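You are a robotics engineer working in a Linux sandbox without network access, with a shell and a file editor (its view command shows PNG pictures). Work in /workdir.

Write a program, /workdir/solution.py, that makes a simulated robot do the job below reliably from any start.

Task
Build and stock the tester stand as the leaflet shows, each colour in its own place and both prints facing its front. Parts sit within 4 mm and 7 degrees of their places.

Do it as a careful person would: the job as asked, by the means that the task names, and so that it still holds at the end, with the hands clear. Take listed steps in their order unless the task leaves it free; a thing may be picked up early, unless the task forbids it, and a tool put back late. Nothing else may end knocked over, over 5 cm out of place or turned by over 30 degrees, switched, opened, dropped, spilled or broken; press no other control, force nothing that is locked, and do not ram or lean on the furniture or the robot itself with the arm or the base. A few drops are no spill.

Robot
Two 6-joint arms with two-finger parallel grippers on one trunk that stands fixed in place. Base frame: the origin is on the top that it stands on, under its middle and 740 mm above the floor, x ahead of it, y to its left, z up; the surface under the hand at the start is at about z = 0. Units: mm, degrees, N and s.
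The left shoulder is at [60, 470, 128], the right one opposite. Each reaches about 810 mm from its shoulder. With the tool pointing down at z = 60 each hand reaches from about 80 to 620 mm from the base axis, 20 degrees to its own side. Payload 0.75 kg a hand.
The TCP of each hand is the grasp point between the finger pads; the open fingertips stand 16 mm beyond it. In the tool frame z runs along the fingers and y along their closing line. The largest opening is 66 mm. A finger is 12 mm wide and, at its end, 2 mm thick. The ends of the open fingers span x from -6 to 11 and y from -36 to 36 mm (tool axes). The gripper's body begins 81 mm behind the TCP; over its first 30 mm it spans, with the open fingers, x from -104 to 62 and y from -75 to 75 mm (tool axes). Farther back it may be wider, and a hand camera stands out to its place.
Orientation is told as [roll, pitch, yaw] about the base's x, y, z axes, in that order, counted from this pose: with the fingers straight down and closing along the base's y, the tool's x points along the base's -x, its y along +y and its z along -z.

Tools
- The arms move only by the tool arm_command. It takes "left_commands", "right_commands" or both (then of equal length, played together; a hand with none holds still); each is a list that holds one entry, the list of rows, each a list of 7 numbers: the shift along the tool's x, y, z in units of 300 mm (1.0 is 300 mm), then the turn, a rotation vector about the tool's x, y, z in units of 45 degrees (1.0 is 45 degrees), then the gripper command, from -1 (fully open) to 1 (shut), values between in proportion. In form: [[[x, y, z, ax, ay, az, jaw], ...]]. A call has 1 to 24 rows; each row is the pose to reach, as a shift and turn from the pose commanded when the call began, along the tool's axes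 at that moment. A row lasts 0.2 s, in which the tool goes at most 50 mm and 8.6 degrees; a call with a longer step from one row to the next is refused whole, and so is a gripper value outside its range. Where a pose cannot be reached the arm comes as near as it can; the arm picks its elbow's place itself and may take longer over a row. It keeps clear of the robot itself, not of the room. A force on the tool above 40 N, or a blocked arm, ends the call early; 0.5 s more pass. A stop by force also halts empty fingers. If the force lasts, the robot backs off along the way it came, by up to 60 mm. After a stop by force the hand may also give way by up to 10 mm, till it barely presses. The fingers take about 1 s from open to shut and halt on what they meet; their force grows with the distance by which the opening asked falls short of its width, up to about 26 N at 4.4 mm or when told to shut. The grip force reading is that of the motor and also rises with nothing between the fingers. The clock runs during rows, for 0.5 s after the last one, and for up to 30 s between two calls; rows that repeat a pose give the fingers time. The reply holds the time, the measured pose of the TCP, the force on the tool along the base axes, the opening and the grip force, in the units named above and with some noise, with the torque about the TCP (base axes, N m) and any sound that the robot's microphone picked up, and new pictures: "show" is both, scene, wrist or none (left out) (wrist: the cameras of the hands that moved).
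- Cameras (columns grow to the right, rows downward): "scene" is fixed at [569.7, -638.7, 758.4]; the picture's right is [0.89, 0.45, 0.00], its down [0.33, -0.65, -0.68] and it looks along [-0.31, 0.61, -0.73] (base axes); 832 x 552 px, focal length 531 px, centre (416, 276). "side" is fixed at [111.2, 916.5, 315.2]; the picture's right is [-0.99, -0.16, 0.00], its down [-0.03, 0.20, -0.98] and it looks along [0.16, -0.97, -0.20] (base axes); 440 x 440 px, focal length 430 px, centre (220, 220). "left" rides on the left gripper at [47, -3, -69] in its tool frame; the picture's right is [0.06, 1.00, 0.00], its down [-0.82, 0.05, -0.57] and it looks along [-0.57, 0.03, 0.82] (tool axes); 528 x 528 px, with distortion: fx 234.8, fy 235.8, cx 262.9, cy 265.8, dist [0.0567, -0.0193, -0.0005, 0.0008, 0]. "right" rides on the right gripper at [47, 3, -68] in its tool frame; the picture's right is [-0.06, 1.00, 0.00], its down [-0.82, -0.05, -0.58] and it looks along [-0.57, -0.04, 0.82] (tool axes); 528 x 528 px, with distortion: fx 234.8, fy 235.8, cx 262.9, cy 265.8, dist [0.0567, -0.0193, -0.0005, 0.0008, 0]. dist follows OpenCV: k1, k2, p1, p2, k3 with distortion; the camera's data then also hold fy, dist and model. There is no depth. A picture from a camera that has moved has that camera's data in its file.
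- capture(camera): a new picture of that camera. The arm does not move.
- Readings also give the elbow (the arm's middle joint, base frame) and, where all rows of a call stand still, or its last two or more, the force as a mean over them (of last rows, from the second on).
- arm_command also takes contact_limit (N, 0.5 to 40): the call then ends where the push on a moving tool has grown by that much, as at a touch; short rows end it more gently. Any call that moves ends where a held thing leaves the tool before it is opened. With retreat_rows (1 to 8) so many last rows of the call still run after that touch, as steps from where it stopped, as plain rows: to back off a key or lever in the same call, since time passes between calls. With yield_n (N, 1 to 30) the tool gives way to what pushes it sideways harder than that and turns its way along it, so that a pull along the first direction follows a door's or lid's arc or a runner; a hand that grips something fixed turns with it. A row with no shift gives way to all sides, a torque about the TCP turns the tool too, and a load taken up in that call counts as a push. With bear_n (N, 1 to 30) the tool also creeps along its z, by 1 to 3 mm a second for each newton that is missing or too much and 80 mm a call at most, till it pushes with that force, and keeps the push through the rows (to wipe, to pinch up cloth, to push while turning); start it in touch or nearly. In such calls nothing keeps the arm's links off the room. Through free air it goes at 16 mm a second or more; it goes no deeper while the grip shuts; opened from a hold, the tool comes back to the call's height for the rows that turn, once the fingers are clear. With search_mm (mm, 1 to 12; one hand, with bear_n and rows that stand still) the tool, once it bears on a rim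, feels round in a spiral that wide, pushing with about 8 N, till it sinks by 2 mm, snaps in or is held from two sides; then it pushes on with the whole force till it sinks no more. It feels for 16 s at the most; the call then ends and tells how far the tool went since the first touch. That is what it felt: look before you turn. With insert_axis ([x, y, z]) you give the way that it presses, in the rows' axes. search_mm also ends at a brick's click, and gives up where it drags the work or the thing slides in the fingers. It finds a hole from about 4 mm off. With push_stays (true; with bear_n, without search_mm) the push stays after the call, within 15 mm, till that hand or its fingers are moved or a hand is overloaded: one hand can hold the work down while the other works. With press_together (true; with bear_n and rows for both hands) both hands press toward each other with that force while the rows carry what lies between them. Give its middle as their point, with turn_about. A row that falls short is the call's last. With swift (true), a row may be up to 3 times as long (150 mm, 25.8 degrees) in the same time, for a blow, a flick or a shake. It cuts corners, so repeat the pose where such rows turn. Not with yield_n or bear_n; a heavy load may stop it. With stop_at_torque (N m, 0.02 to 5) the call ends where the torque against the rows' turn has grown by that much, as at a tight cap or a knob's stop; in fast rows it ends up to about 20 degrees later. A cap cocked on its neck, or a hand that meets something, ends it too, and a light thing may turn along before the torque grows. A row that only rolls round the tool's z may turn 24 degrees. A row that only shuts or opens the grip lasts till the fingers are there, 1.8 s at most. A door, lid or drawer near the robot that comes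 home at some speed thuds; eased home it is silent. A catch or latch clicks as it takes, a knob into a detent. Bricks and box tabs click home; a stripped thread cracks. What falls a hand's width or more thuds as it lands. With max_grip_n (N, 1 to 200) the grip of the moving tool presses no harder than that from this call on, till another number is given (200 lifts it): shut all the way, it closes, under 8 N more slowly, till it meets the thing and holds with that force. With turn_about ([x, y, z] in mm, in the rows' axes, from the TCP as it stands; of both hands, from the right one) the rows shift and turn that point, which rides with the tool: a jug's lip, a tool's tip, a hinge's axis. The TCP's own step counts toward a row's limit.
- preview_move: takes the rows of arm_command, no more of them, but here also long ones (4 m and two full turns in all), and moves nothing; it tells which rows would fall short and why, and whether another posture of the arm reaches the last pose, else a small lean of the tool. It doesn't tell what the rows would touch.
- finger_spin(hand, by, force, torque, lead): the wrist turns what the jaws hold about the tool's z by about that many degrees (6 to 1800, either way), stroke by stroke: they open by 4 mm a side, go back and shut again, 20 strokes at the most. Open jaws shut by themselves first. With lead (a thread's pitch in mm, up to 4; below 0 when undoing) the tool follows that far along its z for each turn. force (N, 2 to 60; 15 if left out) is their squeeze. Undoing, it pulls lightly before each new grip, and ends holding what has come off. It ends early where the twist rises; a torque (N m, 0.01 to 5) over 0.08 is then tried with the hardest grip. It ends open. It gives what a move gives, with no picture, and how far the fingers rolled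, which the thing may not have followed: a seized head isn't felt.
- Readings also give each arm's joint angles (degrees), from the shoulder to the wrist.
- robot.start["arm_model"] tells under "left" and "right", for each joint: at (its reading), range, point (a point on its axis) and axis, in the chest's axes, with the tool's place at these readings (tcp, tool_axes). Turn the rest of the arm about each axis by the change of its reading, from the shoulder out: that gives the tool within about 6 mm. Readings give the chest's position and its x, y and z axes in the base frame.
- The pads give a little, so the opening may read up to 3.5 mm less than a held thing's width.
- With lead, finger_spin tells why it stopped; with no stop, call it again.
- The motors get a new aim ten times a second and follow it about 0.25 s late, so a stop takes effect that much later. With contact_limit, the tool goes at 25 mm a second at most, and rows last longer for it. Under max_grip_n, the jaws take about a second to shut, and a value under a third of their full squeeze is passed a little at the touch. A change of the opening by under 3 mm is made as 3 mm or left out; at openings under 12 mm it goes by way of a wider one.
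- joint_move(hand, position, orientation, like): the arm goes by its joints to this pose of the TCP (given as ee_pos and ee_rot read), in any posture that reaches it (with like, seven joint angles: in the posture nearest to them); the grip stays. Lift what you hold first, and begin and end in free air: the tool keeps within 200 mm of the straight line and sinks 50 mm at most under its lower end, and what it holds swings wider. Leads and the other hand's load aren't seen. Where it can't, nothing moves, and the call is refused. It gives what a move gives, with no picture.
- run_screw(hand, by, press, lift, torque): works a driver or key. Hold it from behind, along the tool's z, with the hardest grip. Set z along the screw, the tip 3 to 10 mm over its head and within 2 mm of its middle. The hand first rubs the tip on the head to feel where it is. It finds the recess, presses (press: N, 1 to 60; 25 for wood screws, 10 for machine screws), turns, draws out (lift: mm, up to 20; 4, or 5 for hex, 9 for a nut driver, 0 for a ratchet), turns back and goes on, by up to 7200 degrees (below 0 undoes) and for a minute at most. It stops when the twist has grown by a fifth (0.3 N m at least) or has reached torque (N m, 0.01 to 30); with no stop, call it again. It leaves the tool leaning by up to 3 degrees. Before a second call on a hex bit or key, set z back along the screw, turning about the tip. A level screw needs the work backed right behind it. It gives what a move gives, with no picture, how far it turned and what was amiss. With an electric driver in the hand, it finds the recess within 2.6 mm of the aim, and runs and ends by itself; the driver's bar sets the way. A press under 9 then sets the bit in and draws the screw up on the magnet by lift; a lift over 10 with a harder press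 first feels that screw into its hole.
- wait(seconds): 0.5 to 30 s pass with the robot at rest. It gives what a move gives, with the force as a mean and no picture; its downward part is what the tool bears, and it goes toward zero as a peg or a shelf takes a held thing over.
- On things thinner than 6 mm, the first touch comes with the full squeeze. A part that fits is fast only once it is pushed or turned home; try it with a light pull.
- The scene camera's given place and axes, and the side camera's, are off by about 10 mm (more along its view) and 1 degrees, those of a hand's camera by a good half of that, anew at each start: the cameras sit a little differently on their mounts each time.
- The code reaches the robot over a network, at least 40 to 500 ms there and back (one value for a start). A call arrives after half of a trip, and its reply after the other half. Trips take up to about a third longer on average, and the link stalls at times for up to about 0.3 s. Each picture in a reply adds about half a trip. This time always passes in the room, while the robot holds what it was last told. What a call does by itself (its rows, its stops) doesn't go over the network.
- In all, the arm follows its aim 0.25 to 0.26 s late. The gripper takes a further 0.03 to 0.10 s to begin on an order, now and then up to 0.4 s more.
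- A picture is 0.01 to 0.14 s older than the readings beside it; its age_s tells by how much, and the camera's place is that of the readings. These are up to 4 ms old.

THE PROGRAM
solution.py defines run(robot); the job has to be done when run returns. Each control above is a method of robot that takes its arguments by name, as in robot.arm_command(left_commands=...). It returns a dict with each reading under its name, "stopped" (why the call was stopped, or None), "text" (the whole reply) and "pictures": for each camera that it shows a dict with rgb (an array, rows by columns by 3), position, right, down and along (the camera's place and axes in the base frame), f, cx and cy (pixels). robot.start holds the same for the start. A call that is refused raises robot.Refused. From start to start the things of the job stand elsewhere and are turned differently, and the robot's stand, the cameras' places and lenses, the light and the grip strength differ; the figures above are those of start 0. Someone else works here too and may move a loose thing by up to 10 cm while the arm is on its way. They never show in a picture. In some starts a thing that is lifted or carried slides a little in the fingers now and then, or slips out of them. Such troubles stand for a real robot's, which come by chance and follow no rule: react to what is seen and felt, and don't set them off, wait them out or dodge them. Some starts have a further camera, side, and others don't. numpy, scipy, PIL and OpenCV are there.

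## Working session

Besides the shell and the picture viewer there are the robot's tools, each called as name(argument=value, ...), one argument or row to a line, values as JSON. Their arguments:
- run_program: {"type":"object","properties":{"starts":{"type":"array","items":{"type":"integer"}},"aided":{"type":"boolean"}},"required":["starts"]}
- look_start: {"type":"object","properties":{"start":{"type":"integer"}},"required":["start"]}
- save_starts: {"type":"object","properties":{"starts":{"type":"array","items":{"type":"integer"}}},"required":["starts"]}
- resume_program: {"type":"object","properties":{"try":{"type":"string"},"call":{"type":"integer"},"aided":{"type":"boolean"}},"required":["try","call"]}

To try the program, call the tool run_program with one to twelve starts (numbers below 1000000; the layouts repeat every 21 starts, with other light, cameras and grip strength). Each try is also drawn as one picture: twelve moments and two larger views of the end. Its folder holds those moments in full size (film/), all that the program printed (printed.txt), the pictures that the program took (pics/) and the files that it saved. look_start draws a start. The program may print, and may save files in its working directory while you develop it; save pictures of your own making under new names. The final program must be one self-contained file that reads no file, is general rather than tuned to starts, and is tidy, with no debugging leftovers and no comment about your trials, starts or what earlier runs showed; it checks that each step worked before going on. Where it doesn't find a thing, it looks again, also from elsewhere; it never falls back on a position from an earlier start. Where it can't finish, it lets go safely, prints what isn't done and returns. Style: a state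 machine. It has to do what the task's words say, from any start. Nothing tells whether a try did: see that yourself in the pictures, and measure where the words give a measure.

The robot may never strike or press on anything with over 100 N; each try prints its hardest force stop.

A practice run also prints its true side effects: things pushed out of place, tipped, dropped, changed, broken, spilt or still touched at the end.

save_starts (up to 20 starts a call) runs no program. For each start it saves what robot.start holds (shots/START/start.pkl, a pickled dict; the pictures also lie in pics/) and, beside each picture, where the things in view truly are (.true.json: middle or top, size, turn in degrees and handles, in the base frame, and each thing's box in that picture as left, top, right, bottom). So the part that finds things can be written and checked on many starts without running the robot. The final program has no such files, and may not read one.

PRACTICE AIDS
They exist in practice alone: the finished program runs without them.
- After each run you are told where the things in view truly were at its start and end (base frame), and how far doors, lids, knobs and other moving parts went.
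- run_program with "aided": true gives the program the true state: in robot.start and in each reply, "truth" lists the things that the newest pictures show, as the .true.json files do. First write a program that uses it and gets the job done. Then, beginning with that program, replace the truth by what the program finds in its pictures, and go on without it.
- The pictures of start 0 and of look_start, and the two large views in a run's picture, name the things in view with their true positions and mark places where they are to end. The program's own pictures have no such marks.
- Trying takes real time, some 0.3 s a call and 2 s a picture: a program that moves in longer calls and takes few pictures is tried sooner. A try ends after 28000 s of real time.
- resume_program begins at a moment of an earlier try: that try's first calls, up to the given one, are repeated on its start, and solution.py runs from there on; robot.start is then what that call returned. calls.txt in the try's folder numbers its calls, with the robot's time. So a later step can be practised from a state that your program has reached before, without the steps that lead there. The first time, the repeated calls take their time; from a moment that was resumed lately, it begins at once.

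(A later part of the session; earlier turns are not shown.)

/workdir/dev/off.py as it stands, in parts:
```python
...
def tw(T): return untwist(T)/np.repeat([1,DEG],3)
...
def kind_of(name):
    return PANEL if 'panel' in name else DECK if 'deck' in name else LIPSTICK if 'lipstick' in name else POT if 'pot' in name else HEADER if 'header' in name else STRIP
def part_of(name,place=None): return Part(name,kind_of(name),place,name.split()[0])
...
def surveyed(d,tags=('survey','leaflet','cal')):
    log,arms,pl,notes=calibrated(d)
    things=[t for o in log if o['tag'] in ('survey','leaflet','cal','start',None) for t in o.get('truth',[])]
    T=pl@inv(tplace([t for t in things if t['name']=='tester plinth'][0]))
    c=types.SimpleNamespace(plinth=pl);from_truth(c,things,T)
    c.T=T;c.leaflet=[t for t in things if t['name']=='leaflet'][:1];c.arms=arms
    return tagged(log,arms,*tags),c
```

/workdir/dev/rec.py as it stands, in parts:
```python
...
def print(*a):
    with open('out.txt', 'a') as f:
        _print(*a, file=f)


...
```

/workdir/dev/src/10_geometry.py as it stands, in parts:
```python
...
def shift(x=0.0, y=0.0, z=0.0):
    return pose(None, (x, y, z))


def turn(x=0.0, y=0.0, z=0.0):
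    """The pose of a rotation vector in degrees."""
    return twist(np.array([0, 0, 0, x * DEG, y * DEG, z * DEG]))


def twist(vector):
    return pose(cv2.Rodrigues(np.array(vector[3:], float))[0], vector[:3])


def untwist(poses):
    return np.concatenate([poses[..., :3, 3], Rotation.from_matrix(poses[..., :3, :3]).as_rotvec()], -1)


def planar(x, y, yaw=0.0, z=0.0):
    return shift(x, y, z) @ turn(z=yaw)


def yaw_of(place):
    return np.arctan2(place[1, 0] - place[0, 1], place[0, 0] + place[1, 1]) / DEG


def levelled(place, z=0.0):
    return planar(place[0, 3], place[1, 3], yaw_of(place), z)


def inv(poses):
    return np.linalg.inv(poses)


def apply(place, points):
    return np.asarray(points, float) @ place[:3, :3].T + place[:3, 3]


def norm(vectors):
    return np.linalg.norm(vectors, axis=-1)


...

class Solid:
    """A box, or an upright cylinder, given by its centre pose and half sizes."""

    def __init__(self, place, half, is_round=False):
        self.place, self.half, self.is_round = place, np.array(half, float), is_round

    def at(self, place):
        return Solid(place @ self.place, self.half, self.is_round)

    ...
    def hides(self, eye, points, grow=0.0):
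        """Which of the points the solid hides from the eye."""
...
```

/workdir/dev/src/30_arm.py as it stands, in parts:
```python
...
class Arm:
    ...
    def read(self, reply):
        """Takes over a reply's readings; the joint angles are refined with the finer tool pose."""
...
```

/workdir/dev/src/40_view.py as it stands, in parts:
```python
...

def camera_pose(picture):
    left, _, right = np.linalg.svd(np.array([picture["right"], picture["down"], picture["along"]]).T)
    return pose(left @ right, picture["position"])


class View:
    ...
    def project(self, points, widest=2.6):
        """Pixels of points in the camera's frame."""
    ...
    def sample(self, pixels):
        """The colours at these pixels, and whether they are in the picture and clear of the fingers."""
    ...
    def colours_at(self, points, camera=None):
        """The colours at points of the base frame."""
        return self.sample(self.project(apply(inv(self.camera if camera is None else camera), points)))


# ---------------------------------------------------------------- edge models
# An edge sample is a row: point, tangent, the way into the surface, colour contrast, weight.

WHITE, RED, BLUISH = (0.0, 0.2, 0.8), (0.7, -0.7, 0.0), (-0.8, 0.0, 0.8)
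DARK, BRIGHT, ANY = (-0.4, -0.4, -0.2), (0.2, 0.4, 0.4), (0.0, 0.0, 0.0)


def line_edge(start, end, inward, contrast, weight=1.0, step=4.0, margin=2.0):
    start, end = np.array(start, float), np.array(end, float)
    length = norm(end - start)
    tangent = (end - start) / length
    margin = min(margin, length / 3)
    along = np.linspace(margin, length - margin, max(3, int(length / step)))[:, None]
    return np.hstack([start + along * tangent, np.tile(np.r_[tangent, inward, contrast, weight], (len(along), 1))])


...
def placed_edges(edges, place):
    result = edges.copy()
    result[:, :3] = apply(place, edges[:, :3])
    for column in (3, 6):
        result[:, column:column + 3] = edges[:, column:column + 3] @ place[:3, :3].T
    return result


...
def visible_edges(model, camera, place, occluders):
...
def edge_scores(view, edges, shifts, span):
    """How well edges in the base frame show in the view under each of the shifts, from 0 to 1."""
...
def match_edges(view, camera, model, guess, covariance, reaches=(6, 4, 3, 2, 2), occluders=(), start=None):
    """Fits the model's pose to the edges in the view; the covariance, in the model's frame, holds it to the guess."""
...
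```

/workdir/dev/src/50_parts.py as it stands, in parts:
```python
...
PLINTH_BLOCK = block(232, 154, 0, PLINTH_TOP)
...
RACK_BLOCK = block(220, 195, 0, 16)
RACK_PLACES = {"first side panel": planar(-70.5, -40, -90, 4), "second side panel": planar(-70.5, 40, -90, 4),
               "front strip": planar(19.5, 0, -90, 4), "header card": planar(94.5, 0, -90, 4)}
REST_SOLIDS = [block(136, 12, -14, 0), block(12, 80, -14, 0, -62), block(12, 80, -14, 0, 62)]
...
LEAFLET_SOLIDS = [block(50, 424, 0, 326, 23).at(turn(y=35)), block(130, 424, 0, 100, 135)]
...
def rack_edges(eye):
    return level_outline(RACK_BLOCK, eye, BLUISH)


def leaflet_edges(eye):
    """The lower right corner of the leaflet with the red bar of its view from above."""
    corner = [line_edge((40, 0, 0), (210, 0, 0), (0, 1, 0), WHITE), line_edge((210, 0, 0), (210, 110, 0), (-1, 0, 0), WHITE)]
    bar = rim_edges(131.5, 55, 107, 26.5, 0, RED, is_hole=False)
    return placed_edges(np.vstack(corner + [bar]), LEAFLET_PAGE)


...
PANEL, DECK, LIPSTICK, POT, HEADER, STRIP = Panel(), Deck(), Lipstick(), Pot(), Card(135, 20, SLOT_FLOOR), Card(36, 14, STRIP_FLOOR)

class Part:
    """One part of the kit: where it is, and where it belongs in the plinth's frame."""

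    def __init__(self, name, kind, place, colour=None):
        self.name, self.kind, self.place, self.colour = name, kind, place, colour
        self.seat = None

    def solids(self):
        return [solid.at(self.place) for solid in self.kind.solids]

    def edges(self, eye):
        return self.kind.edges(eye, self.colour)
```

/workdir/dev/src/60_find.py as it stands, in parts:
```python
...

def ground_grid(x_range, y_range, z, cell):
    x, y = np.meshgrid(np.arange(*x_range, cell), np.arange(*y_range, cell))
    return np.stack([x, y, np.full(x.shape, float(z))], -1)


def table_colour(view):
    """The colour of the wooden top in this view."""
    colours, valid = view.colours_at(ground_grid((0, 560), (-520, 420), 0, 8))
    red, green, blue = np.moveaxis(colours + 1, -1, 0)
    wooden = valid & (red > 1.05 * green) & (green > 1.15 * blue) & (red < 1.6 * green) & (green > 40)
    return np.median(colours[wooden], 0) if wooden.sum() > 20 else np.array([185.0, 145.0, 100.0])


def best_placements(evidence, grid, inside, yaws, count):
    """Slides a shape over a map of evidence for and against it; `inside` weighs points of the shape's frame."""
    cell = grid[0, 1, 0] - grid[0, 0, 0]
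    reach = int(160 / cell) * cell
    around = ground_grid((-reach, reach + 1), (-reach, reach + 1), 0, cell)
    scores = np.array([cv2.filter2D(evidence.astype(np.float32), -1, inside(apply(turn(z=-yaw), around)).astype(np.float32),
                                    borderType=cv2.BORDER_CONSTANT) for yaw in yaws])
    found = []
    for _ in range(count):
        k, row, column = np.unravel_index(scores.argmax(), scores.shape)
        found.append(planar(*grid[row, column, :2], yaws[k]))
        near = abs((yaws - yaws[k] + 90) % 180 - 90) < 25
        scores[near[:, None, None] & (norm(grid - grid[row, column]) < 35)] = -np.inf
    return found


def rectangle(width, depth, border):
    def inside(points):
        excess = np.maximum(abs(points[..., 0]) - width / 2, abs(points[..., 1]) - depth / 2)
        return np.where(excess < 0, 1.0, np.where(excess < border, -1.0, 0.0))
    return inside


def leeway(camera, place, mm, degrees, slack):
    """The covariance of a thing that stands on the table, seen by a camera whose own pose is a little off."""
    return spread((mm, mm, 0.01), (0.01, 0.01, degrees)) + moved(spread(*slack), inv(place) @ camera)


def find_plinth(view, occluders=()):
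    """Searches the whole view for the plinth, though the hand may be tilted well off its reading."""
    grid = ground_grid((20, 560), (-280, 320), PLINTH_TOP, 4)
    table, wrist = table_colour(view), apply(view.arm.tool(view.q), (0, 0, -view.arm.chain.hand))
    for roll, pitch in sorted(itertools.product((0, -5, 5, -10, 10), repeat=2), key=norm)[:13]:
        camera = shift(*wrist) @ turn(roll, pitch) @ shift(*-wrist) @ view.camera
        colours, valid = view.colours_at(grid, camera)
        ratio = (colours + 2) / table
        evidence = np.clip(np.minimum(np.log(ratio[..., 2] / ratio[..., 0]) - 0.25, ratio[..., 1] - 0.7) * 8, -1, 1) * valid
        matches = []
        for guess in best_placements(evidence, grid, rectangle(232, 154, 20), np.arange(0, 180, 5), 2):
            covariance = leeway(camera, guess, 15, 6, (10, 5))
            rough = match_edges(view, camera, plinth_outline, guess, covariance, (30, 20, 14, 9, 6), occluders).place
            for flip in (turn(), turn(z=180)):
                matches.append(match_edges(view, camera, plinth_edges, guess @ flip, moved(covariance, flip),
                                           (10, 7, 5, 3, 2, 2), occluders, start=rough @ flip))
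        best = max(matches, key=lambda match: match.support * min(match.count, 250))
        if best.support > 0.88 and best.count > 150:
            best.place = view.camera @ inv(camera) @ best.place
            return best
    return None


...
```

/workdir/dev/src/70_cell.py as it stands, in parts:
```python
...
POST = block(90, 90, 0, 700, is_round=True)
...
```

```bash
cd /workdir && python3 - <<'E'
p='dev/src/40_view.py';s=open(p).read()
s=s.replace('''        return self.sample(self.project(apply(inv(self.camera if camera is None else camera), points)))
''','''        return self.sample(self.project(apply(inv(self.camera if camera is None else camera), points)))

    @functools.cached_property
    def table(self):
        """The colour of the wooden top in this picture."""
        colours, valid = self.colours_at(ground_grid((0, 560), (-520, 420), 0, 8))
        red, green, blue = np.moveaxis(colours + 1, -1, 0)
        wooden = valid & (red > 1.05 * green) & (green > 1.15 * blue) & (red < 1.6 * green) & (green > 40)
        return np.median(colours[wooden], 0) if wooden.sum() > 20 else np.array([160.0, 128.0, 90.0])

    def tints_at(self, points, occluders=()):
        """Lightness, redness and blueness against the table at these points, and which of them are in sight."""
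        camera = self.camera
        colours, valid = self.colours_at(points, camera)
        for solid in occluders:
            valid &= ~solid.hides(camera[:3, 3], points, 2.0)
        return np.log((colours + 4) / (self.table + 4)) @ TINT_AXES, valid
''')
s=s.replace('''def camera_pose(picture):''','''TINT_AXES = np.array([[1 / 3, 1, 0], [1 / 3, -1, -1], [1 / 3, 0, 1]])


def camera_pose(picture):''')
open(p,'w').write(s)
p='dev/src/60_find.py';s=open(p).read()
a=s.index('def ground_grid');b=s.index('def table_colour');c=s.index('def best_placements')
g=s[a:b];s=s[:a]+s[c:]
s=s.replace("table, wrist = table_colour(view), apply(","wrist = apply(").replace("(colours + 2) / table","(colours + 2) / view.table")
open(p,'w').write(s)
p='dev/src/10_geometry.py';s=open(p).read()
s=s.replace("class Solid:",g+"class Solid:");open(p,'w').write(s)
E
cat > dev/src/65_survey.py <<'E'


# ---------------------------------------------------------------- finding the kit in several views

TABLE = ((-60, 640), (-570, 430))
LIPSTICK_TINTS = dict(beige=(-0.03, 0.05, 0.04), pink=(0.0, 0.42, 0.52), orange=(-0.45, 0.63, -0.47),
                      red=(-0.68, 1.0, 0.35), purple=(-0.52, 0.38, 0.92), brown=(-0.92, 0.25, -0.02))
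POT_TINTS = dict(green=(-0.16, -0.62, -0.06), yellow=(0.0, -0.05, -0.58), blue=(-0.1, -0.58, 0.7))
DECK_TINT, RACK_TINT = (-0.14, 0.56, 0.54), (-0.18, -0.22, 0.38)


def tint_distance(tints, reference):
    return norm((tints - reference) * [0.45, 1, 1])


def likeness(reference, width=0.18):
    return lambda tints: np.exp(-0.5 * (tint_distance(tints, reference) / width) ** 2)


def darkness(tints):
    return np.clip((-tints[..., 0] - 0.35) / 0.5, 0, 1)


def evidence_map(views, grid, judge, occluders):
    """What the views together say of each grid point, from 0 to 1; nearer views count for more."""
    total, weight = 0.0, 0.25
    for view in views:
        tints, valid = view.tints_at(grid, occluders)
        distance = norm(grid - view.camera[:3, 3])
        worth = valid * (distance < 650) * (300 / np.maximum(distance, 200)) ** 2
        total, weight = total + worth * judge(tints), weight + worth
    return total / weight


def spots(evidence, grid, radius, count, occluders):
    """The places of the most distinct round patches of evidence that lie outside the solids."""
    cell = grid[0, 1, 0] - grid[0, 0, 0]
    scores = (cv2.GaussianBlur(evidence, (0, 0), 0.5 * radius / cell) - cv2.GaussianBlur(evidence, (0, 0), 2 * radius / cell))
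    for solid in occluders:
        scores[solid.distance(grid) < 0.5 * radius] = 0
    found = []
    while len(found) < count and scores.max() > 0.06:
        point = grid[np.unravel_index(scores.argmax(), scores.shape)]
        found.append(planar(*point[:2]))
        scores[norm(grid - point) < 2 * radius] = 0
    return found


def best_views(views, model, place, occluders, count):
    """The views that show most of the model's edges, and show them largest."""
    def worth(view):
        camera = view.camera
        edges = visible_edges(model, camera, place, occluders)
        valid = view.colours_at(apply(place, edges[:, :3]), camera)[1] if len(edges) else np.zeros(0)
        share = valid.sum() / len(model(apply(inv(place), camera[:3, 3])))
        return (share > 0.4) * share ** 2 / max(norm(camera[:3, 3] - place[:3, 3]), 200)
    rated = sorted(((worth(view), view) for view in views), key=lambda pair: -pair[0])
    return [view for value, view in rated[:count] if value > 0.35 * rated[0][0]]


def fit_standing(views, model, guesses, mm, degrees, occluders, reaches=(8, 5, 3, 2)):
    """Fits a thing that stands level to the best of the views. Returns its place and how clearly it shows there."""
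    def fit(view, guess, mm, degrees, reaches):
        return match_edges(view, view.camera, model, guess, leeway(view.camera, guess, mm, degrees, (1, 0.25)), reaches, occluders)

    views = best_views(views, model, guesses[0], occluders, 4)
    if not views:
        return guesses[0], 0.0
    height = guesses[0][2, 3]
    first = max((fit(view, guess, mm, degrees, reaches) for view in views[:2] for guess in guesses), key=lambda match: match.clarity)
    place = levelled(first.place, height)
    matches = [fit(view, place, 1.5, degrees / 3, (4, 3, 2)) for view in views]
    clarities = np.array([match.clarity for match in matches])
    mean = np.average([untwist(inv(place) @ match.place) for match in matches], 0, clarities ** 3 + 1e-9)
    return levelled(place @ twist(mean), height), clarities.mean()


def stocked_rack_edges(eye):
    parts = [(solid.at(RACK_PLACES[name]), kind, RACK_PLACES[name]) for name, kind in RACK_KINDS.items() for solid in kind.solids]
    edges = np.vstack([placed_edges(kind.edges(apply(inv(RACK_PLACES[name]), eye), None), RACK_PLACES[name])
                       for name, kind in RACK_KINDS.items()])
    edges = np.vstack([rack_edges(eye), edges[edges[:, 2] > 18]])
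    return edges[~np.any([solid.hides(eye, edges[:, :3], -1.0) for solid, _, _ in parts], 0)]


def find_rack(views, occluders):
    grid = ground_grid(*TABLE, 16, 5)
    evidence = evidence_map(views, grid, likeness(RACK_TINT), occluders) - 0.15
    guess = best_placements(evidence, grid, rectangle(220, 195, 20), np.arange(0, 180, 5), 1)[0]
    place, clarity = max((fit_standing(views, stocked_rack_edges, [guess @ planar(x, 0, yaw) for x in (0, 12, -12)], 10, 4,
                                       occluders, (16, 10, 6, 3, 2)) for yaw in (0, 90, 180, 270)), key=lambda fit: fit[1])
    return place, clarity


def find_deck(views, occluders):
    grid = ground_grid(*TABLE, 20, 4)
    evidence = evidence_map(views, grid, likeness(DECK_TINT), occluders) - 0.15
    guesses = best_placements(evidence, grid, rectangle(232, 56, 12), np.arange(0, 180, 3), 2)
    model = Part("deck", DECK, None).edges
    return max((fit_standing(views, model, [shift(z=14) @ guess], 6, 3, occluders, (12, 8, 5, 3, 2)) for guess in guesses),
               key=lambda fit: fit[1])


def find_leaflet(views):
    shifts = ground_grid((360, 600), (-160, 200), 0, 4).reshape(-1, 3)
    edges = leaflet_edges(None)[::2]
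    near = sorted(views, key=lambda view: norm(view.camera[:3, 3] - [430, -120, 250]))[:8]
    yaws = np.arange(-9, 10, 3)
    scores = np.array([sum(np.maximum(edge_scores(view, placed_edges(edges, turn(z=yaw)), shifts, 3), 0) for view in near) for yaw in yaws])
    guesses = [planar(*shifts[row.argmax(), :2], yaw) for row, yaw in zip(scores, yaws)]
    guesses = [guesses[k] for k in np.argsort(-scores.max(1))[:3]]
    return fit_standing(views, leaflet_edges, guesses, 5, 2, ())


def find_pot(views, colour, occluders, area=TABLE):
    grid = ground_grid(*area, 25, 4)
    evidence = evidence_map(views, grid, likeness(POT_TINTS[colour]), occluders)
    model = Part("pot", POT, None, colour).edges
    fits = [fit_standing(views, model, [guess], 5, 0.1, occluders) for guess in spots(evidence, grid, 20, 2, occluders)]
    return max(fits, key=lambda fit: fit[1], default=(None, 0))


def lipstick_tint(views, place, occluders):
    points = apply(place, [(x, y, z) for x in (-3, 3) for y in (-3, 3) for z in (42, 52, 62, 70)])
    near = [view for view in views if norm(view.camera[:3, 3] - points[0]) < 500]
    seen = [tints[valid] for tints, valid in (view.tints_at(points, occluders) for view in near) if valid.any()]
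    return np.median(np.vstack(seen), 0) if seen else np.full(3, 9.0)


def find_lipsticks(views, occluders, area=TABLE):
    """All that looks like a standing lipstick: its place, how clearly it shows, and its cap's tint."""
    grid = ground_grid(*area, 7, 3)
    evidence = evidence_map(views, grid, darkness, occluders)
    model = Part("lipstick", LIPSTICK, None).edges
    found = []
    for guess in spots(evidence, grid, 10, 20, occluders):
        place, clarity = fit_standing(views, model, [guess @ turn(z=yaw) for yaw in (0, 30, 60)], 5, 15, occluders)
        found.append((place, clarity, lipstick_tint(views, place, occluders)))
    return found
E
python3 - <<'E'
p='/workdir/dev/src/50_parts.py';s=open(p).read()
s=s.replace("\n\n\nclass Part:","""
RACK_KINDS = dict(zip(RACK_PLACES, (PANEL, PANEL, STRIP, HEADER)))


class Part:""")
open(p,'w').write(s)
E
cat > dev/t_det.py <<'E'
exec(open('/workdir/dev/off.py').read())
POSTS=[POST]
for d in sorted(glob.glob(sys.argv[1])):
    if d.endswith('011_start4'): continue
    V,c=surveyed(d);t0=time.time();P={p.name:p for p in c.parts}
    occ=[POST,PLINTH_BLOCK.at(c.plinth)]
    def err(a,b,sym=360): e=tw(inv(a)@b);return '%.1f %.1f %.1f'%(e[0],e[1],(yaw_of(inv(a)@b)+sym/2)%sym-sym/2)
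    lf,cl=find_leaflet(V);t=c.leaflet and c.leaflet[0]
    print(d,'leaflet',t and err(c.T@planar(t['centre'][0],t['centre'][1],t['yaw']+90)@shift(-96),lf),'%.2f'%cl,'%.1fs'%(time.time()-t0),end=' | ');t0=time.time()
    occ+=[s.at(lf) for s in LEAFLET_SOLIDS]
    r,cl=find_rack(V,occ);print('rack',err(P['header card'].place@inv(RACK_PLACES['header card']),r),'%.2f'%cl,'%.1fs'%(time.time()-t0),end=' | ');t0=time.time()
    occ+=[RACK_BLOCK.at(r)]+[s.at(r@RACK_PLACES[n]) for n,k in RACK_KINDS.items() for s in k.solids]
    k,cl=find_deck(V,occ);print('deck',err(P['lipstick deck'].place,k,180),'%.2f'%cl,'%.1fs'%(time.time()-t0));t0=time.time()
    occ+=[s.at(k) for s in REST_SOLIDS+list(DECK.solids)]
    for col in POTS:
        k,cl=find_pot(V,col,occ);print('   ',col,k is not None and err(P[col+' balm pot'].place,k,1),'%.2f'%cl,end='')
        if k is not None: occ+=[s.at(k) for s in POT.solids]
    print(' %.1fs'%(time.time()-t0));t0=time.time()
    F=find_lipsticks(V,occ);out=[]
    for k,cl,tint in F:
        p=min((p for p in c.parts if p.kind is LIPSTICK),key=lambda p:norm(p.place[:2,3]-k[:2,3]))
        ds={n:tint_distance(tint,r) for n,r in LIPSTICK_TINTS.items()};n=min(ds,key=ds.get)
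        out.append('%s[%s] %.2f %s %.2f'%(p.colour,err(p.place,k,90),cl,'ok' if n==p.colour else n,ds[n]) if norm(p.place[:2,3]-k[:2,3])<12 else 'x(%d,%d) %.2f %.2f'%(*k[:2,3],cl,ds[n]))
    print('    ','; '.join(out),'%.1fs'%(time.time()-t0))
E
python3 dev/t_det.py 'runs/011_*'
```

```text
runs/011_start0 leaflet 49.5 67.1 10.8 0.12 8.6s | rack 1.1 0.1 -0.3 0.71 11.7s | deck 1.9 -1.4 -0.4 0.71 5.5s
    green 0.7 -2.5 -0.0 0.72    yellow 2.2 -0.4 -0.0 0.74    blue 0.3 -1.0 -0.0 0.79 14.6s
     brown[1.6 0.1 0.1] 0.68 ok 0.03; red[-6.8 -0.6 -11.1] 0.27 ok 0.05; x(52,-21) 0.25 0.34; pink[-0.3 -0.7 0.5] 0.69 ok 0.05; x(430,-174) 0.33 0.11; x(476,-215) 0.20 0.06; x(397,-287) 0.30 0.12; x(148,426) 0.25 0.46; x(423,13) 0.24 0.07; x(-62,-324) 0.26 12.56; x(449,-304) 0.25 0.05; x(443,-337) 0.23 0.06; beige[-0.5 0.7 0.1] 0.55 ok 0.05; x(481,-182) 0.22 0.07; x(429,37) 0.25 0.07; x(-65,-296) 0.20 12.56; x(451,-562) 0.19 0.83; x(419,-6) 0.22 0.07; x(282,195) 0.19 0.44; x(-33,-525) 0.00 12.56 27.1s
runs/011_start1 leaflet 2.4 -6.3 -0.5 0.60 6.5s | rack 1.2 0.5 -0.2 0.67 10.3s | deck 2.1 -0.4 -0.6 0.74 6.3s
    green 0.3 1.4 -0.1 0.71    yellow 0.0 0.5 -0.1 0.78    blue -0.5 -1.1 -0.1 0.83 20.4s
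     red[0.5 -1.6 -0.6] 0.73 ok 0.24; brown[1.0 -1.2 -0.2] 0.73 ok 0.06; purple[0.2 0.9 -0.0] 0.74 ok 0.25; x(51,-18) 0.28 0.40; orange[-0.4 0.4 -0.2] 0.71 ok 0.06; x(381,-36) 0.21 0.07; x(637,-255) 0.28 0.31; beige[0.2 0.5 0.3] 0.69 ok 0.03; pink[-0.6 -0.2 0.1] 0.72 ok 0.04; x(389,-248) 0.27 0.06; x(389,-15) 0.23 0.07; x(52,0) 0.23 0.48; x(641,-275) 0.29 0.33; x(421,-568) 0.19 0.75; x(319,-569) 0.25 0.78; x(159,429) 0.22 0.24; x(394,-118) 0.28 0.07; x(392,7) 0.24 0.07; x(107,369) 0.18 0.48; x(30,-374) 0.27 0.55 24.1s
runs/011_start11 leaflet 12.1 -8.1 -0.5 0.31 8.0s | rack 0.3 0.4 -0.2 0.68 11.3s | deck 0.6 -1.0 0.3 0.73 6.0s
    green -0.3 -1.3 0.1 0.69    yellow -0.1 1.1 0.1 0.69    blue -0.6 -1.4 0.1 0.63 19.3s
     x(421,-569) 0.15 0.82; x(325,-571) 0.17 0.60; beige[1.0 0.6 0.6] 0.70 ok 0.05; x(391,-570) 0.11 0.87; x(279,-570) 0.12 0.86; brown[-0.5 -1.0 -0.5] 0.67 ok 0.15; x(224,-570) 0.11 0.85; x(15,-53) 0.21 0.17; x(203,-566) 0.15 0.86; x(641,-188) 0.26 0.32; x(255,-570) 0.10 0.84; x(185,-569) 0.17 0.89; x(365,-571) 0.11 0.84; x(297,-571) 0.17 0.88; x(331,193) 0.24 0.16; x(46,-17) 0.29 0.34; x(247,195) 0.22 0.44; pink[1.1 0.8 -0.1] 0.68 ok 0.08; x(326,10) 0.24 0.08; x(265,195) 0.24 0.45 30.3s
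runs/011_start14 leaflet 1.1 -4.5 -0.8 0.56 11.0s | rack 1.8 0.2 -0.6 0.74 14.1s | deck 1.7 -1.7 -0.4 0.78 7.7s
    green 1.5 0.8 -0.1 0.68    yellow 3.1 1.6 -0.0 0.81    blue 3.5 0.1 -0.1 0.79 19.8s
     brown[-1.8 4.3 -0.3] 0.71 ok 0.14; beige[-1.5 1.3 -0.8] 0.70 ok 0.07; red[0.2 1.5 0.2] 0.74 ok 0.04; x(154,423) 0.22 0.48; x(415,-571) 0.18 0.75; x(318,-570) 0.14 0.53; x(510,-570) 0.22 0.34; x(110,373) 0.17 0.51; purple[-1.5 -0.3 -0.6] 0.71 ok 0.10; x(212,-570) 0.15 0.76; x(370,-242) 0.30 0.05; x(48,-7) 0.20 0.28; x(327,60) 0.26 0.08; x(12,-371) 0.12 0.55; x(307,-257) 0.31 0.13; x(30,366) 0.25 0.55; x(139,-425) 0.17 0.54; x(623,-183) 0.24 0.33; x(91,370) 0.20 0.51; x(117,22) 0.21 0.15 20.9s
runs/011_start15 leaflet 0.8 5.9 -0.2 0.45 8.2s | rack 1.9 -0.9 -0.4 0.63 12.0s | deck 1.8 -1.6 -0.7 0.70 6.7s
    green -1.1 -0.6 -0.3 0.67    yellow -2.3 1.5 -0.3 0.78    blue -0.8 0.4 -0.3 0.70 17.5s
     orange[-2.1 1.2 -1.0] 0.69 ok 0.07; red[-1.6 1.3 -1.5] 0.67 ok 0.04; x(56,-22) 0.20 0.37; brown[-1.6 -1.2 -2.3] 0.61 ok 0.09; beige[-0.6 -0.7 1.1] 0.62 ok 0.03; x(377,-136) 0.31 0.06; pink[-2.5 0.7 -0.8] 0.68 ok 0.09; x(286,-47) 0.26 0.08; purple[1.2 -1.1 -1.4] 0.65 ok 0.06; x(289,-66) 0.21 0.09; x(275,-26) 0.22 0.08; x(55,0) 0.21 0.44; x(162,428) 0.24 0.16; x(427,-323) 0.27 0.07; x(270,-2) 0.26 0.07; x(360,-229) 0.31 0.14; x(23,-377) 0.24 0.63; x(108,-374) 0.25 0.55; x(367,-292) 0.37 0.12; x(416,-198) 0.27 0.07 23.9s
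runs/011_start5 leaflet 2.9 -13.1 -0.0 0.49 7.1s | rack 0.5 -0.3 -0.1 0.73 10.6s | deck 0.9 0.9 -0.5 0.74 4.9s
    green 0.4 -0.2 -0.2 0.68    yellow 1.2 0.1 -0.2 0.80    blue -0.4 1.1 -0.2 0.73 14.6s
     brown[0.2 0.8 -0.8] 0.70 ok 0.13; x(55,-21) 0.27 0.35; pink[0.5 0.7 0.8] 0.70 ok 0.02; purple[0.2 -0.8 2.2] 0.58 ok 0.08; orange[0.2 0.8 -0.4] 0.65 ok 0.13; x(395,-386) 0.26 0.06; red[-0.2 0.4 0.7] 0.60 ok 0.06; x(405,-291) 0.30 0.07; x(407,-261) 0.27 0.07; x(380,-228) 0.28 0.03; x(337,94) 0.25 0.40; brown[0.3 0.8 -0.8] 0.70 ok 0.13; x(390,-418) 0.25 0.06; x(389,-105) 0.26 0.16; x(404,-312) 0.24 0.07; x(-60,136) 0.41 12.56; x(389,-135) 0.29 0.10; x(359,93) 0.21 0.43; x(391,-367) 0.26 0.05; x(29,-379) 0.31 0.58 22.3s
runs/011_start8 leaflet 2.9 142.9 -0.6 0.44 7.6s | rack 0.8 -0.5 -0.2 0.73 10.1s | deck 0.7 -0.3 -0.2 0.73 5.2s
    green -1.3 -1.1 0.4 0.71    yellow -1.2 1.3 0.4 0.78    blue -0.1 0.4 0.4 0.72 17.0s
     purple[0.4 0.6 0.3] 0.69 ok 0.10; red[1.0 1.0 -0.4] 0.73 ok 0.15; x(55,-14) 0.22 0.24; orange[-0.0 0.4 -1.5] 0.67 ok 0.15; brown[0.2 -0.2 0.8] 0.72 ok 0.14; pink[0.7 0.5 1.2] 0.74 ok 0.05; beige[0.9 0.2 0.6] 0.66 ok 0.01; x(452,183) 0.23 0.20; x(434,-215) 0.31 0.13; x(437,-339) 0.26 0.14; x(497,20) 0.35 0.38; x(57,10) 0.22 0.26; x(-44,-525) 0.32 12.56; x(-65,-142) 0.34 0.53; x(455,206) 0.22 0.09; x(444,164) 0.30 0.30; x(459,272) 0.35 0.13; x(27,-377) 0.28 0.57; x(151,429) 0.22 0.46; x(334,97) 0.19 0.41 22.8s
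```

```bash
cd /workdir && wc -l dev/src/* dev/*.py && cat dev/build.sh
```

```text
   145 dev/src/10_geometry.py
    77 dev/src/20_chain.py
   175 dev/src/30_arm.py
   260 dev/src/40_view.py
   122 dev/src/45_room.py
   197 dev/src/50_parts.py
   101 dev/src/60_find.py
   139 dev/src/65_survey.py
   114 dev/src/70_cell.py
    37 dev/src/80_transfer.py
    28 dev/cal1.py
    27 dev/cal2.py
    22 dev/cal3.py
    40 dev/ef.py
    28 dev/exp1.py
   156 dev/exp10.py
    37 dev/exp2.py
    28 dev/exp3.py
    26 dev/exp4.py
    45 dev/exp5.py
    16 dev/exp6.py
    81 dev/exp7.py
   122 dev/exp8.py
    17 dev/exp9.py
    25 dev/exp_head.py
    37 dev/kin.py
    25 dev/ld.py
    14 dev/mont.py
    86 dev/off.py
    12 dev/plot.py
    54 dev/rec.py
    20 dev/t_cal.py
    13 dev/t_cal2.py
    42 dev/t_cal3.py
    18 dev/t_cal4.py
    24 dev/t_det.py
    60 dev/t_fing.py
    14 dev/t_hand.py
    23 dev/t_miss.py
    22 dev/t_plan.py
    18 dev/t_res.py
     8 dev/t_x.py
    25 dev/truthy.py
  2580 total
#!/bin/bash
# build.sh [extra files]: dev build with recorder;  build.sh final: the real thing
cd /workdir
if [ "$1" = final ]; then cat dev/src/*.py > solution.py; else cat dev/src/*.py "$@" dev/rec.py > solution.py; fi
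python3 -m py_compile solution.py && wc -l solution.py
```

```bash
cd /workdir && cat dev/src/00* dev/src/10_geometry.py dev/src/20_chain.py 2>/dev/null
```

```text
import functools
import itertools

import cv2
import numpy as np
from scipy.optimize import least_squares, linear_sum_assignment
from scipy.spatial.transform import Rotation

DEG = np.pi / 180
UP = np.array([0.0, 0.0, 1.0])
TOOL_DOWN = np.diag([-1.0, 1.0, -1.0])


class Setback(Exception):
    """A step did not work out; the state machine decides how to go on."""


# ---------------------------------------------------------------- geometry

def pose(rotation=None, position=(0, 0, 0)):
    result = np.eye(4)
    if rotation is not None:
        result[:3, :3] = rotation
    result[:3, 3] = position
    return result


def shift(x=0.0, y=0.0, z=0.0):
    return pose(None, (x, y, z))


def turn(x=0.0, y=0.0, z=0.0):
    """The pose of a rotation vector in degrees."""
    return twist(np.array([0, 0, 0, x * DEG, y * DEG, z * DEG]))


def twist(vector):
    return pose(cv2.Rodrigues(np.array(vector[3:], float))[0], vector[:3])


def untwist(poses):
    return np.concatenate([poses[..., :3, 3], Rotation.from_matrix(poses[..., :3, :3]).as_rotvec()], -1)


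def planar(x, y, yaw=0.0, z=0.0):
    return shift(x, y, z) @ turn(z=yaw)


def yaw_of(place):
    return np.arctan2(place[1, 0] - place[0, 1], place[0, 0] + place[1, 1]) / DEG


def levelled(place, z=0.0):
    return planar(place[0, 3], place[1, 3], yaw_of(place), z)


def inv(poses):
    return np.linalg.inv(poses)


def apply(place, points):
    return np.asarray(points, float) @ place[:3, :3].T + place[:3, 3]


def norm(vectors):
    return np.linalg.norm(vectors, axis=-1)


def cross_matrix(v):
    return np.array([[0, -v[2], v[1]], [v[2], 0, -v[0]], [-v[1], v[0], 0]])


def adjoint(place):
    """Carries a small twist from the frame of `place` to its parent frame."""
    result = np.kron(np.eye(2), place[:3, :3])
    result[:3, 3:] = cross_matrix(place[:3, 3]) @ place[:3, :3]
    return result


def spread(mm, degrees):
    """A diagonal pose covariance."""
    return np.diag(np.r_[np.broadcast_to(mm, 3), np.broadcast_to(degrees, 3) * DEG] ** 2)


def moved(covariance, place):
    return adjoint(place) @ covariance @ adjoint(place).T


def axis_turns(axis, angles):
    i, j = (axis + 1) % 3, (axis + 2) % 3
    result = np.zeros(np.shape(angles) + (3, 3))
    result[..., axis, axis] = 1
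    result[..., i, i] = result[..., j, j] = np.cos(angles)
    result[..., j, i] = np.sin(angles)
    result[..., i, j] = -np.sin(angles)
    return result


def ground_grid(x_range, y_range, z, cell):
    x, y = np.meshgrid(np.arange(*x_range, cell), np.arange(*y_range, cell))
    return np.stack([x, y, np.full(x.shape, float(z))], -1)


class Solid:
    """A box, or an upright cylinder, given by its centre pose and half sizes."""

    def __init__(self, place, half, is_round=False):
        self.place, self.half, self.is_round = place, np.array(half, float), is_round

    def at(self, place):
        return Solid(place @ self.place, self.half, self.is_round)

    def local(self, points):
        return (points - self.place[:3, 3]) @ self.place[:3, :3]

    def distance(self, points):
        local = self.local(points)
        if self.is_round:
            excess = np.stack([norm(local[..., :2]) - self.half[0], abs(local[..., 2]) - self.half[2]], -1)
        else:
            excess = abs(local) - self.half
        return norm(np.maximum(excess, 0)) + np.minimum(excess.max(-1), 0)

    def hides(self, eye, points, grow=0.0):
        """Which of the points the solid hides from the eye."""
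        start = self.local(eye)
        way = self.local(points) - start
        way = np.where(abs(way) < 1e-9, 1e-9, way)
        a, b = (-self.half - grow - start) / way, (self.half + grow - start) / way
        enter, leave = np.minimum(a, b).max(-1), np.maximum(a, b).min(-1)
        return (enter < leave) & (enter < 1) & (leave > 0)

    def surface(self, step):
        """Points all over the solid's surface."""
        axes = [np.linspace(-h, h, int(np.ceil(2 * h / step)) + 1) for h in self.half]
        points = np.stack(np.meshgrid(*axes), -1).reshape(-1, 3)
        points = points[np.isclose(abs(points), self.half).any(1)]
        if self.is_round:
            points[:, :2] *= np.minimum(1, self.half[0] / (norm(points[:, :2]) + 1e-9))[:, None]
        return apply(self.place, points)


def block(width, depth, bottom, top, x=0.0, y=0.0, is_round=False):
    return Solid(shift(x, y, (bottom + top) / 2), (width / 2, depth / 2, (top - bottom) / 2), is_round)


# ---------------------------------------------------------------- kinematics

class Chain:
    """An arm with a waist, two pitching joints and a spherical wrist. Angles are in radians."""

    JOINTS = [0, 1, 3, 4, 5, 6]
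    WRIST_TO_TOOL = np.array([[0.0, 0, 1], [0, 1, 0], [-1, 0, 0]])

    def __init__(self, model, chest):
        points = np.array(model["point"])[self.JOINTS] + chest
        side = np.sign(model["axis"][0][2])
        self.signs = np.array([side, 1, 1, side, 1, side])
        self.limits = np.sort(np.array(model["range"])[self.JOINTS] * self.signs[:, None] * DEG)
        at = self.angles(model["at"])
        self.shoulder = points[1]
        self.upper = (axis_turns(2, at[0]) @ axis_turns(1, at[1])).T @ (points[2] - points[1]) * [1, 0, 1]
        self.forearm = norm(points[4] - points[2])
        self.hand = norm(np.array(model["tcp"]) + chest - points[4])
        self.reach = norm(self.upper) + self.forearm

    def angles(self, reading):
        return np.array(reading)[self.JOINTS] * self.signs * DEG

    def frames(self, q):
        """The joints' axes, a point on each, and the tool's pose."""
        q = np.asarray(q)
        waist = axis_turns(2, q[..., 0])
        forearm = waist @ axis_turns(1, q[..., 1] + q[..., 2] - np.pi / 2)
        rolled = forearm @ axis_turns(0, q[..., 3])
        hand = rolled @ axis_turns(1, q[..., 4])
        elbow = self.shoulder + waist @ axis_turns(1, q[..., 1]) @ self.upper
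        wrist = elbow + forearm[..., 0] * self.forearm
        tool = np.tile(np.eye(4), q.shape[:-1] + (1, 1))
        tool[..., :3, :3] = hand @ axis_turns(0, q[..., 5]) @ self.WRIST_TO_TOOL
        tool[..., :3, 3] = wrist + hand[..., 0] * self.hand
        axes = np.stack([waist[..., 2], waist[..., 1], waist[..., 1], forearm[..., 0], rolled[..., 1], hand[..., 0]], -2)
        shoulder = np.broadcast_to(self.shoulder, elbow.shape)
        return axes, np.stack([shoulder, shoulder, elbow, wrist, wrist, wrist], -2), tool

    def forward(self, q):
        return self.frames(q)[2]

    def jacobian(self, q, point):
        """How a point that rides with the tool moves, and how the tool turns, with each joint."""
        axes, origins, _ = self.frames(q)
        return np.vstack([np.cross(axes, point - origins).T, axes.T])

    def load(self, q):
        """The torque of the arm's own weight at each joint, in relative units."""
        axes, origins, tool = self.frames(q)
        elbow, wrist = origins[..., 2, :], origins[..., 4, :]
        masses = ((0.3, (self.shoulder + elbow) / 2, 2), (0.3, (elbow + wrist) / 2, 3),
                  (0.4, (wrist + tool[..., :3, 3]) / 2, 5))
        return sum(mass * (np.arange(6) < joints) * (axes * np.cross(centre[..., None, :] - origins, -UP)).sum(-1)
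                   for mass, centre, joints in masses) / 300

    def inverse(self, tool):
        """The elbow-up joint angles for tool poses; the arm is stretched toward a pose out of reach."""
        way = tool[..., :3, 3] - tool[..., :3, 2] * self.hand - self.shoulder
        upper, lean = norm(self.upper), np.arctan2(self.upper[0], self.upper[2])
        distance = np.clip(norm(way), 20, self.reach - 1e-6)
        waist = np.arctan2(way[..., 1], way[..., 0])
        inner = np.arccos(np.clip((upper ** 2 + distance ** 2 - self.forearm ** 2) / (2 * upper * distance), -1, 1))
        shoulder = np.arctan2(norm(way[..., :2]), way[..., 2]) - inner - lean
        elbow = np.arccos((distance ** 2 - upper ** 2 - self.forearm ** 2) / (2 * upper * self.forearm)) + lean
        forearm = axis_turns(2, waist) @ axis_turns(1, shoulder + elbow - np.pi / 2)
        rest = np.swapaxes(forearm, -1, -2) @ tool[..., :3, :3] @ self.WRIST_TO_TOOL.T
        return np.stack([waist, shoulder, elbow, np.arctan2(rest[..., 1, 0], -rest[..., 2, 0]),
                         np.arccos(np.clip(rest[..., 0, 0], -1, 1)), np.arctan2(rest[..., 0, 1], rest[..., 0, 2])], -1)

    def workable(self, q):
        """Whether the angles keep clear of the joints' ends and of the singular postures."""
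        low = np.maximum(self.limits[:, 0] + 6 * DEG, np.array([-150, -90, 23, -110, 14, -180]) * DEG)
        high = np.minimum(self.limits[:, 1] - 6 * DEG, np.array([150, 90, 165, 110, 180, 180]) * DEG)
        return ((q > low) & (q < high)).all(-1)
```

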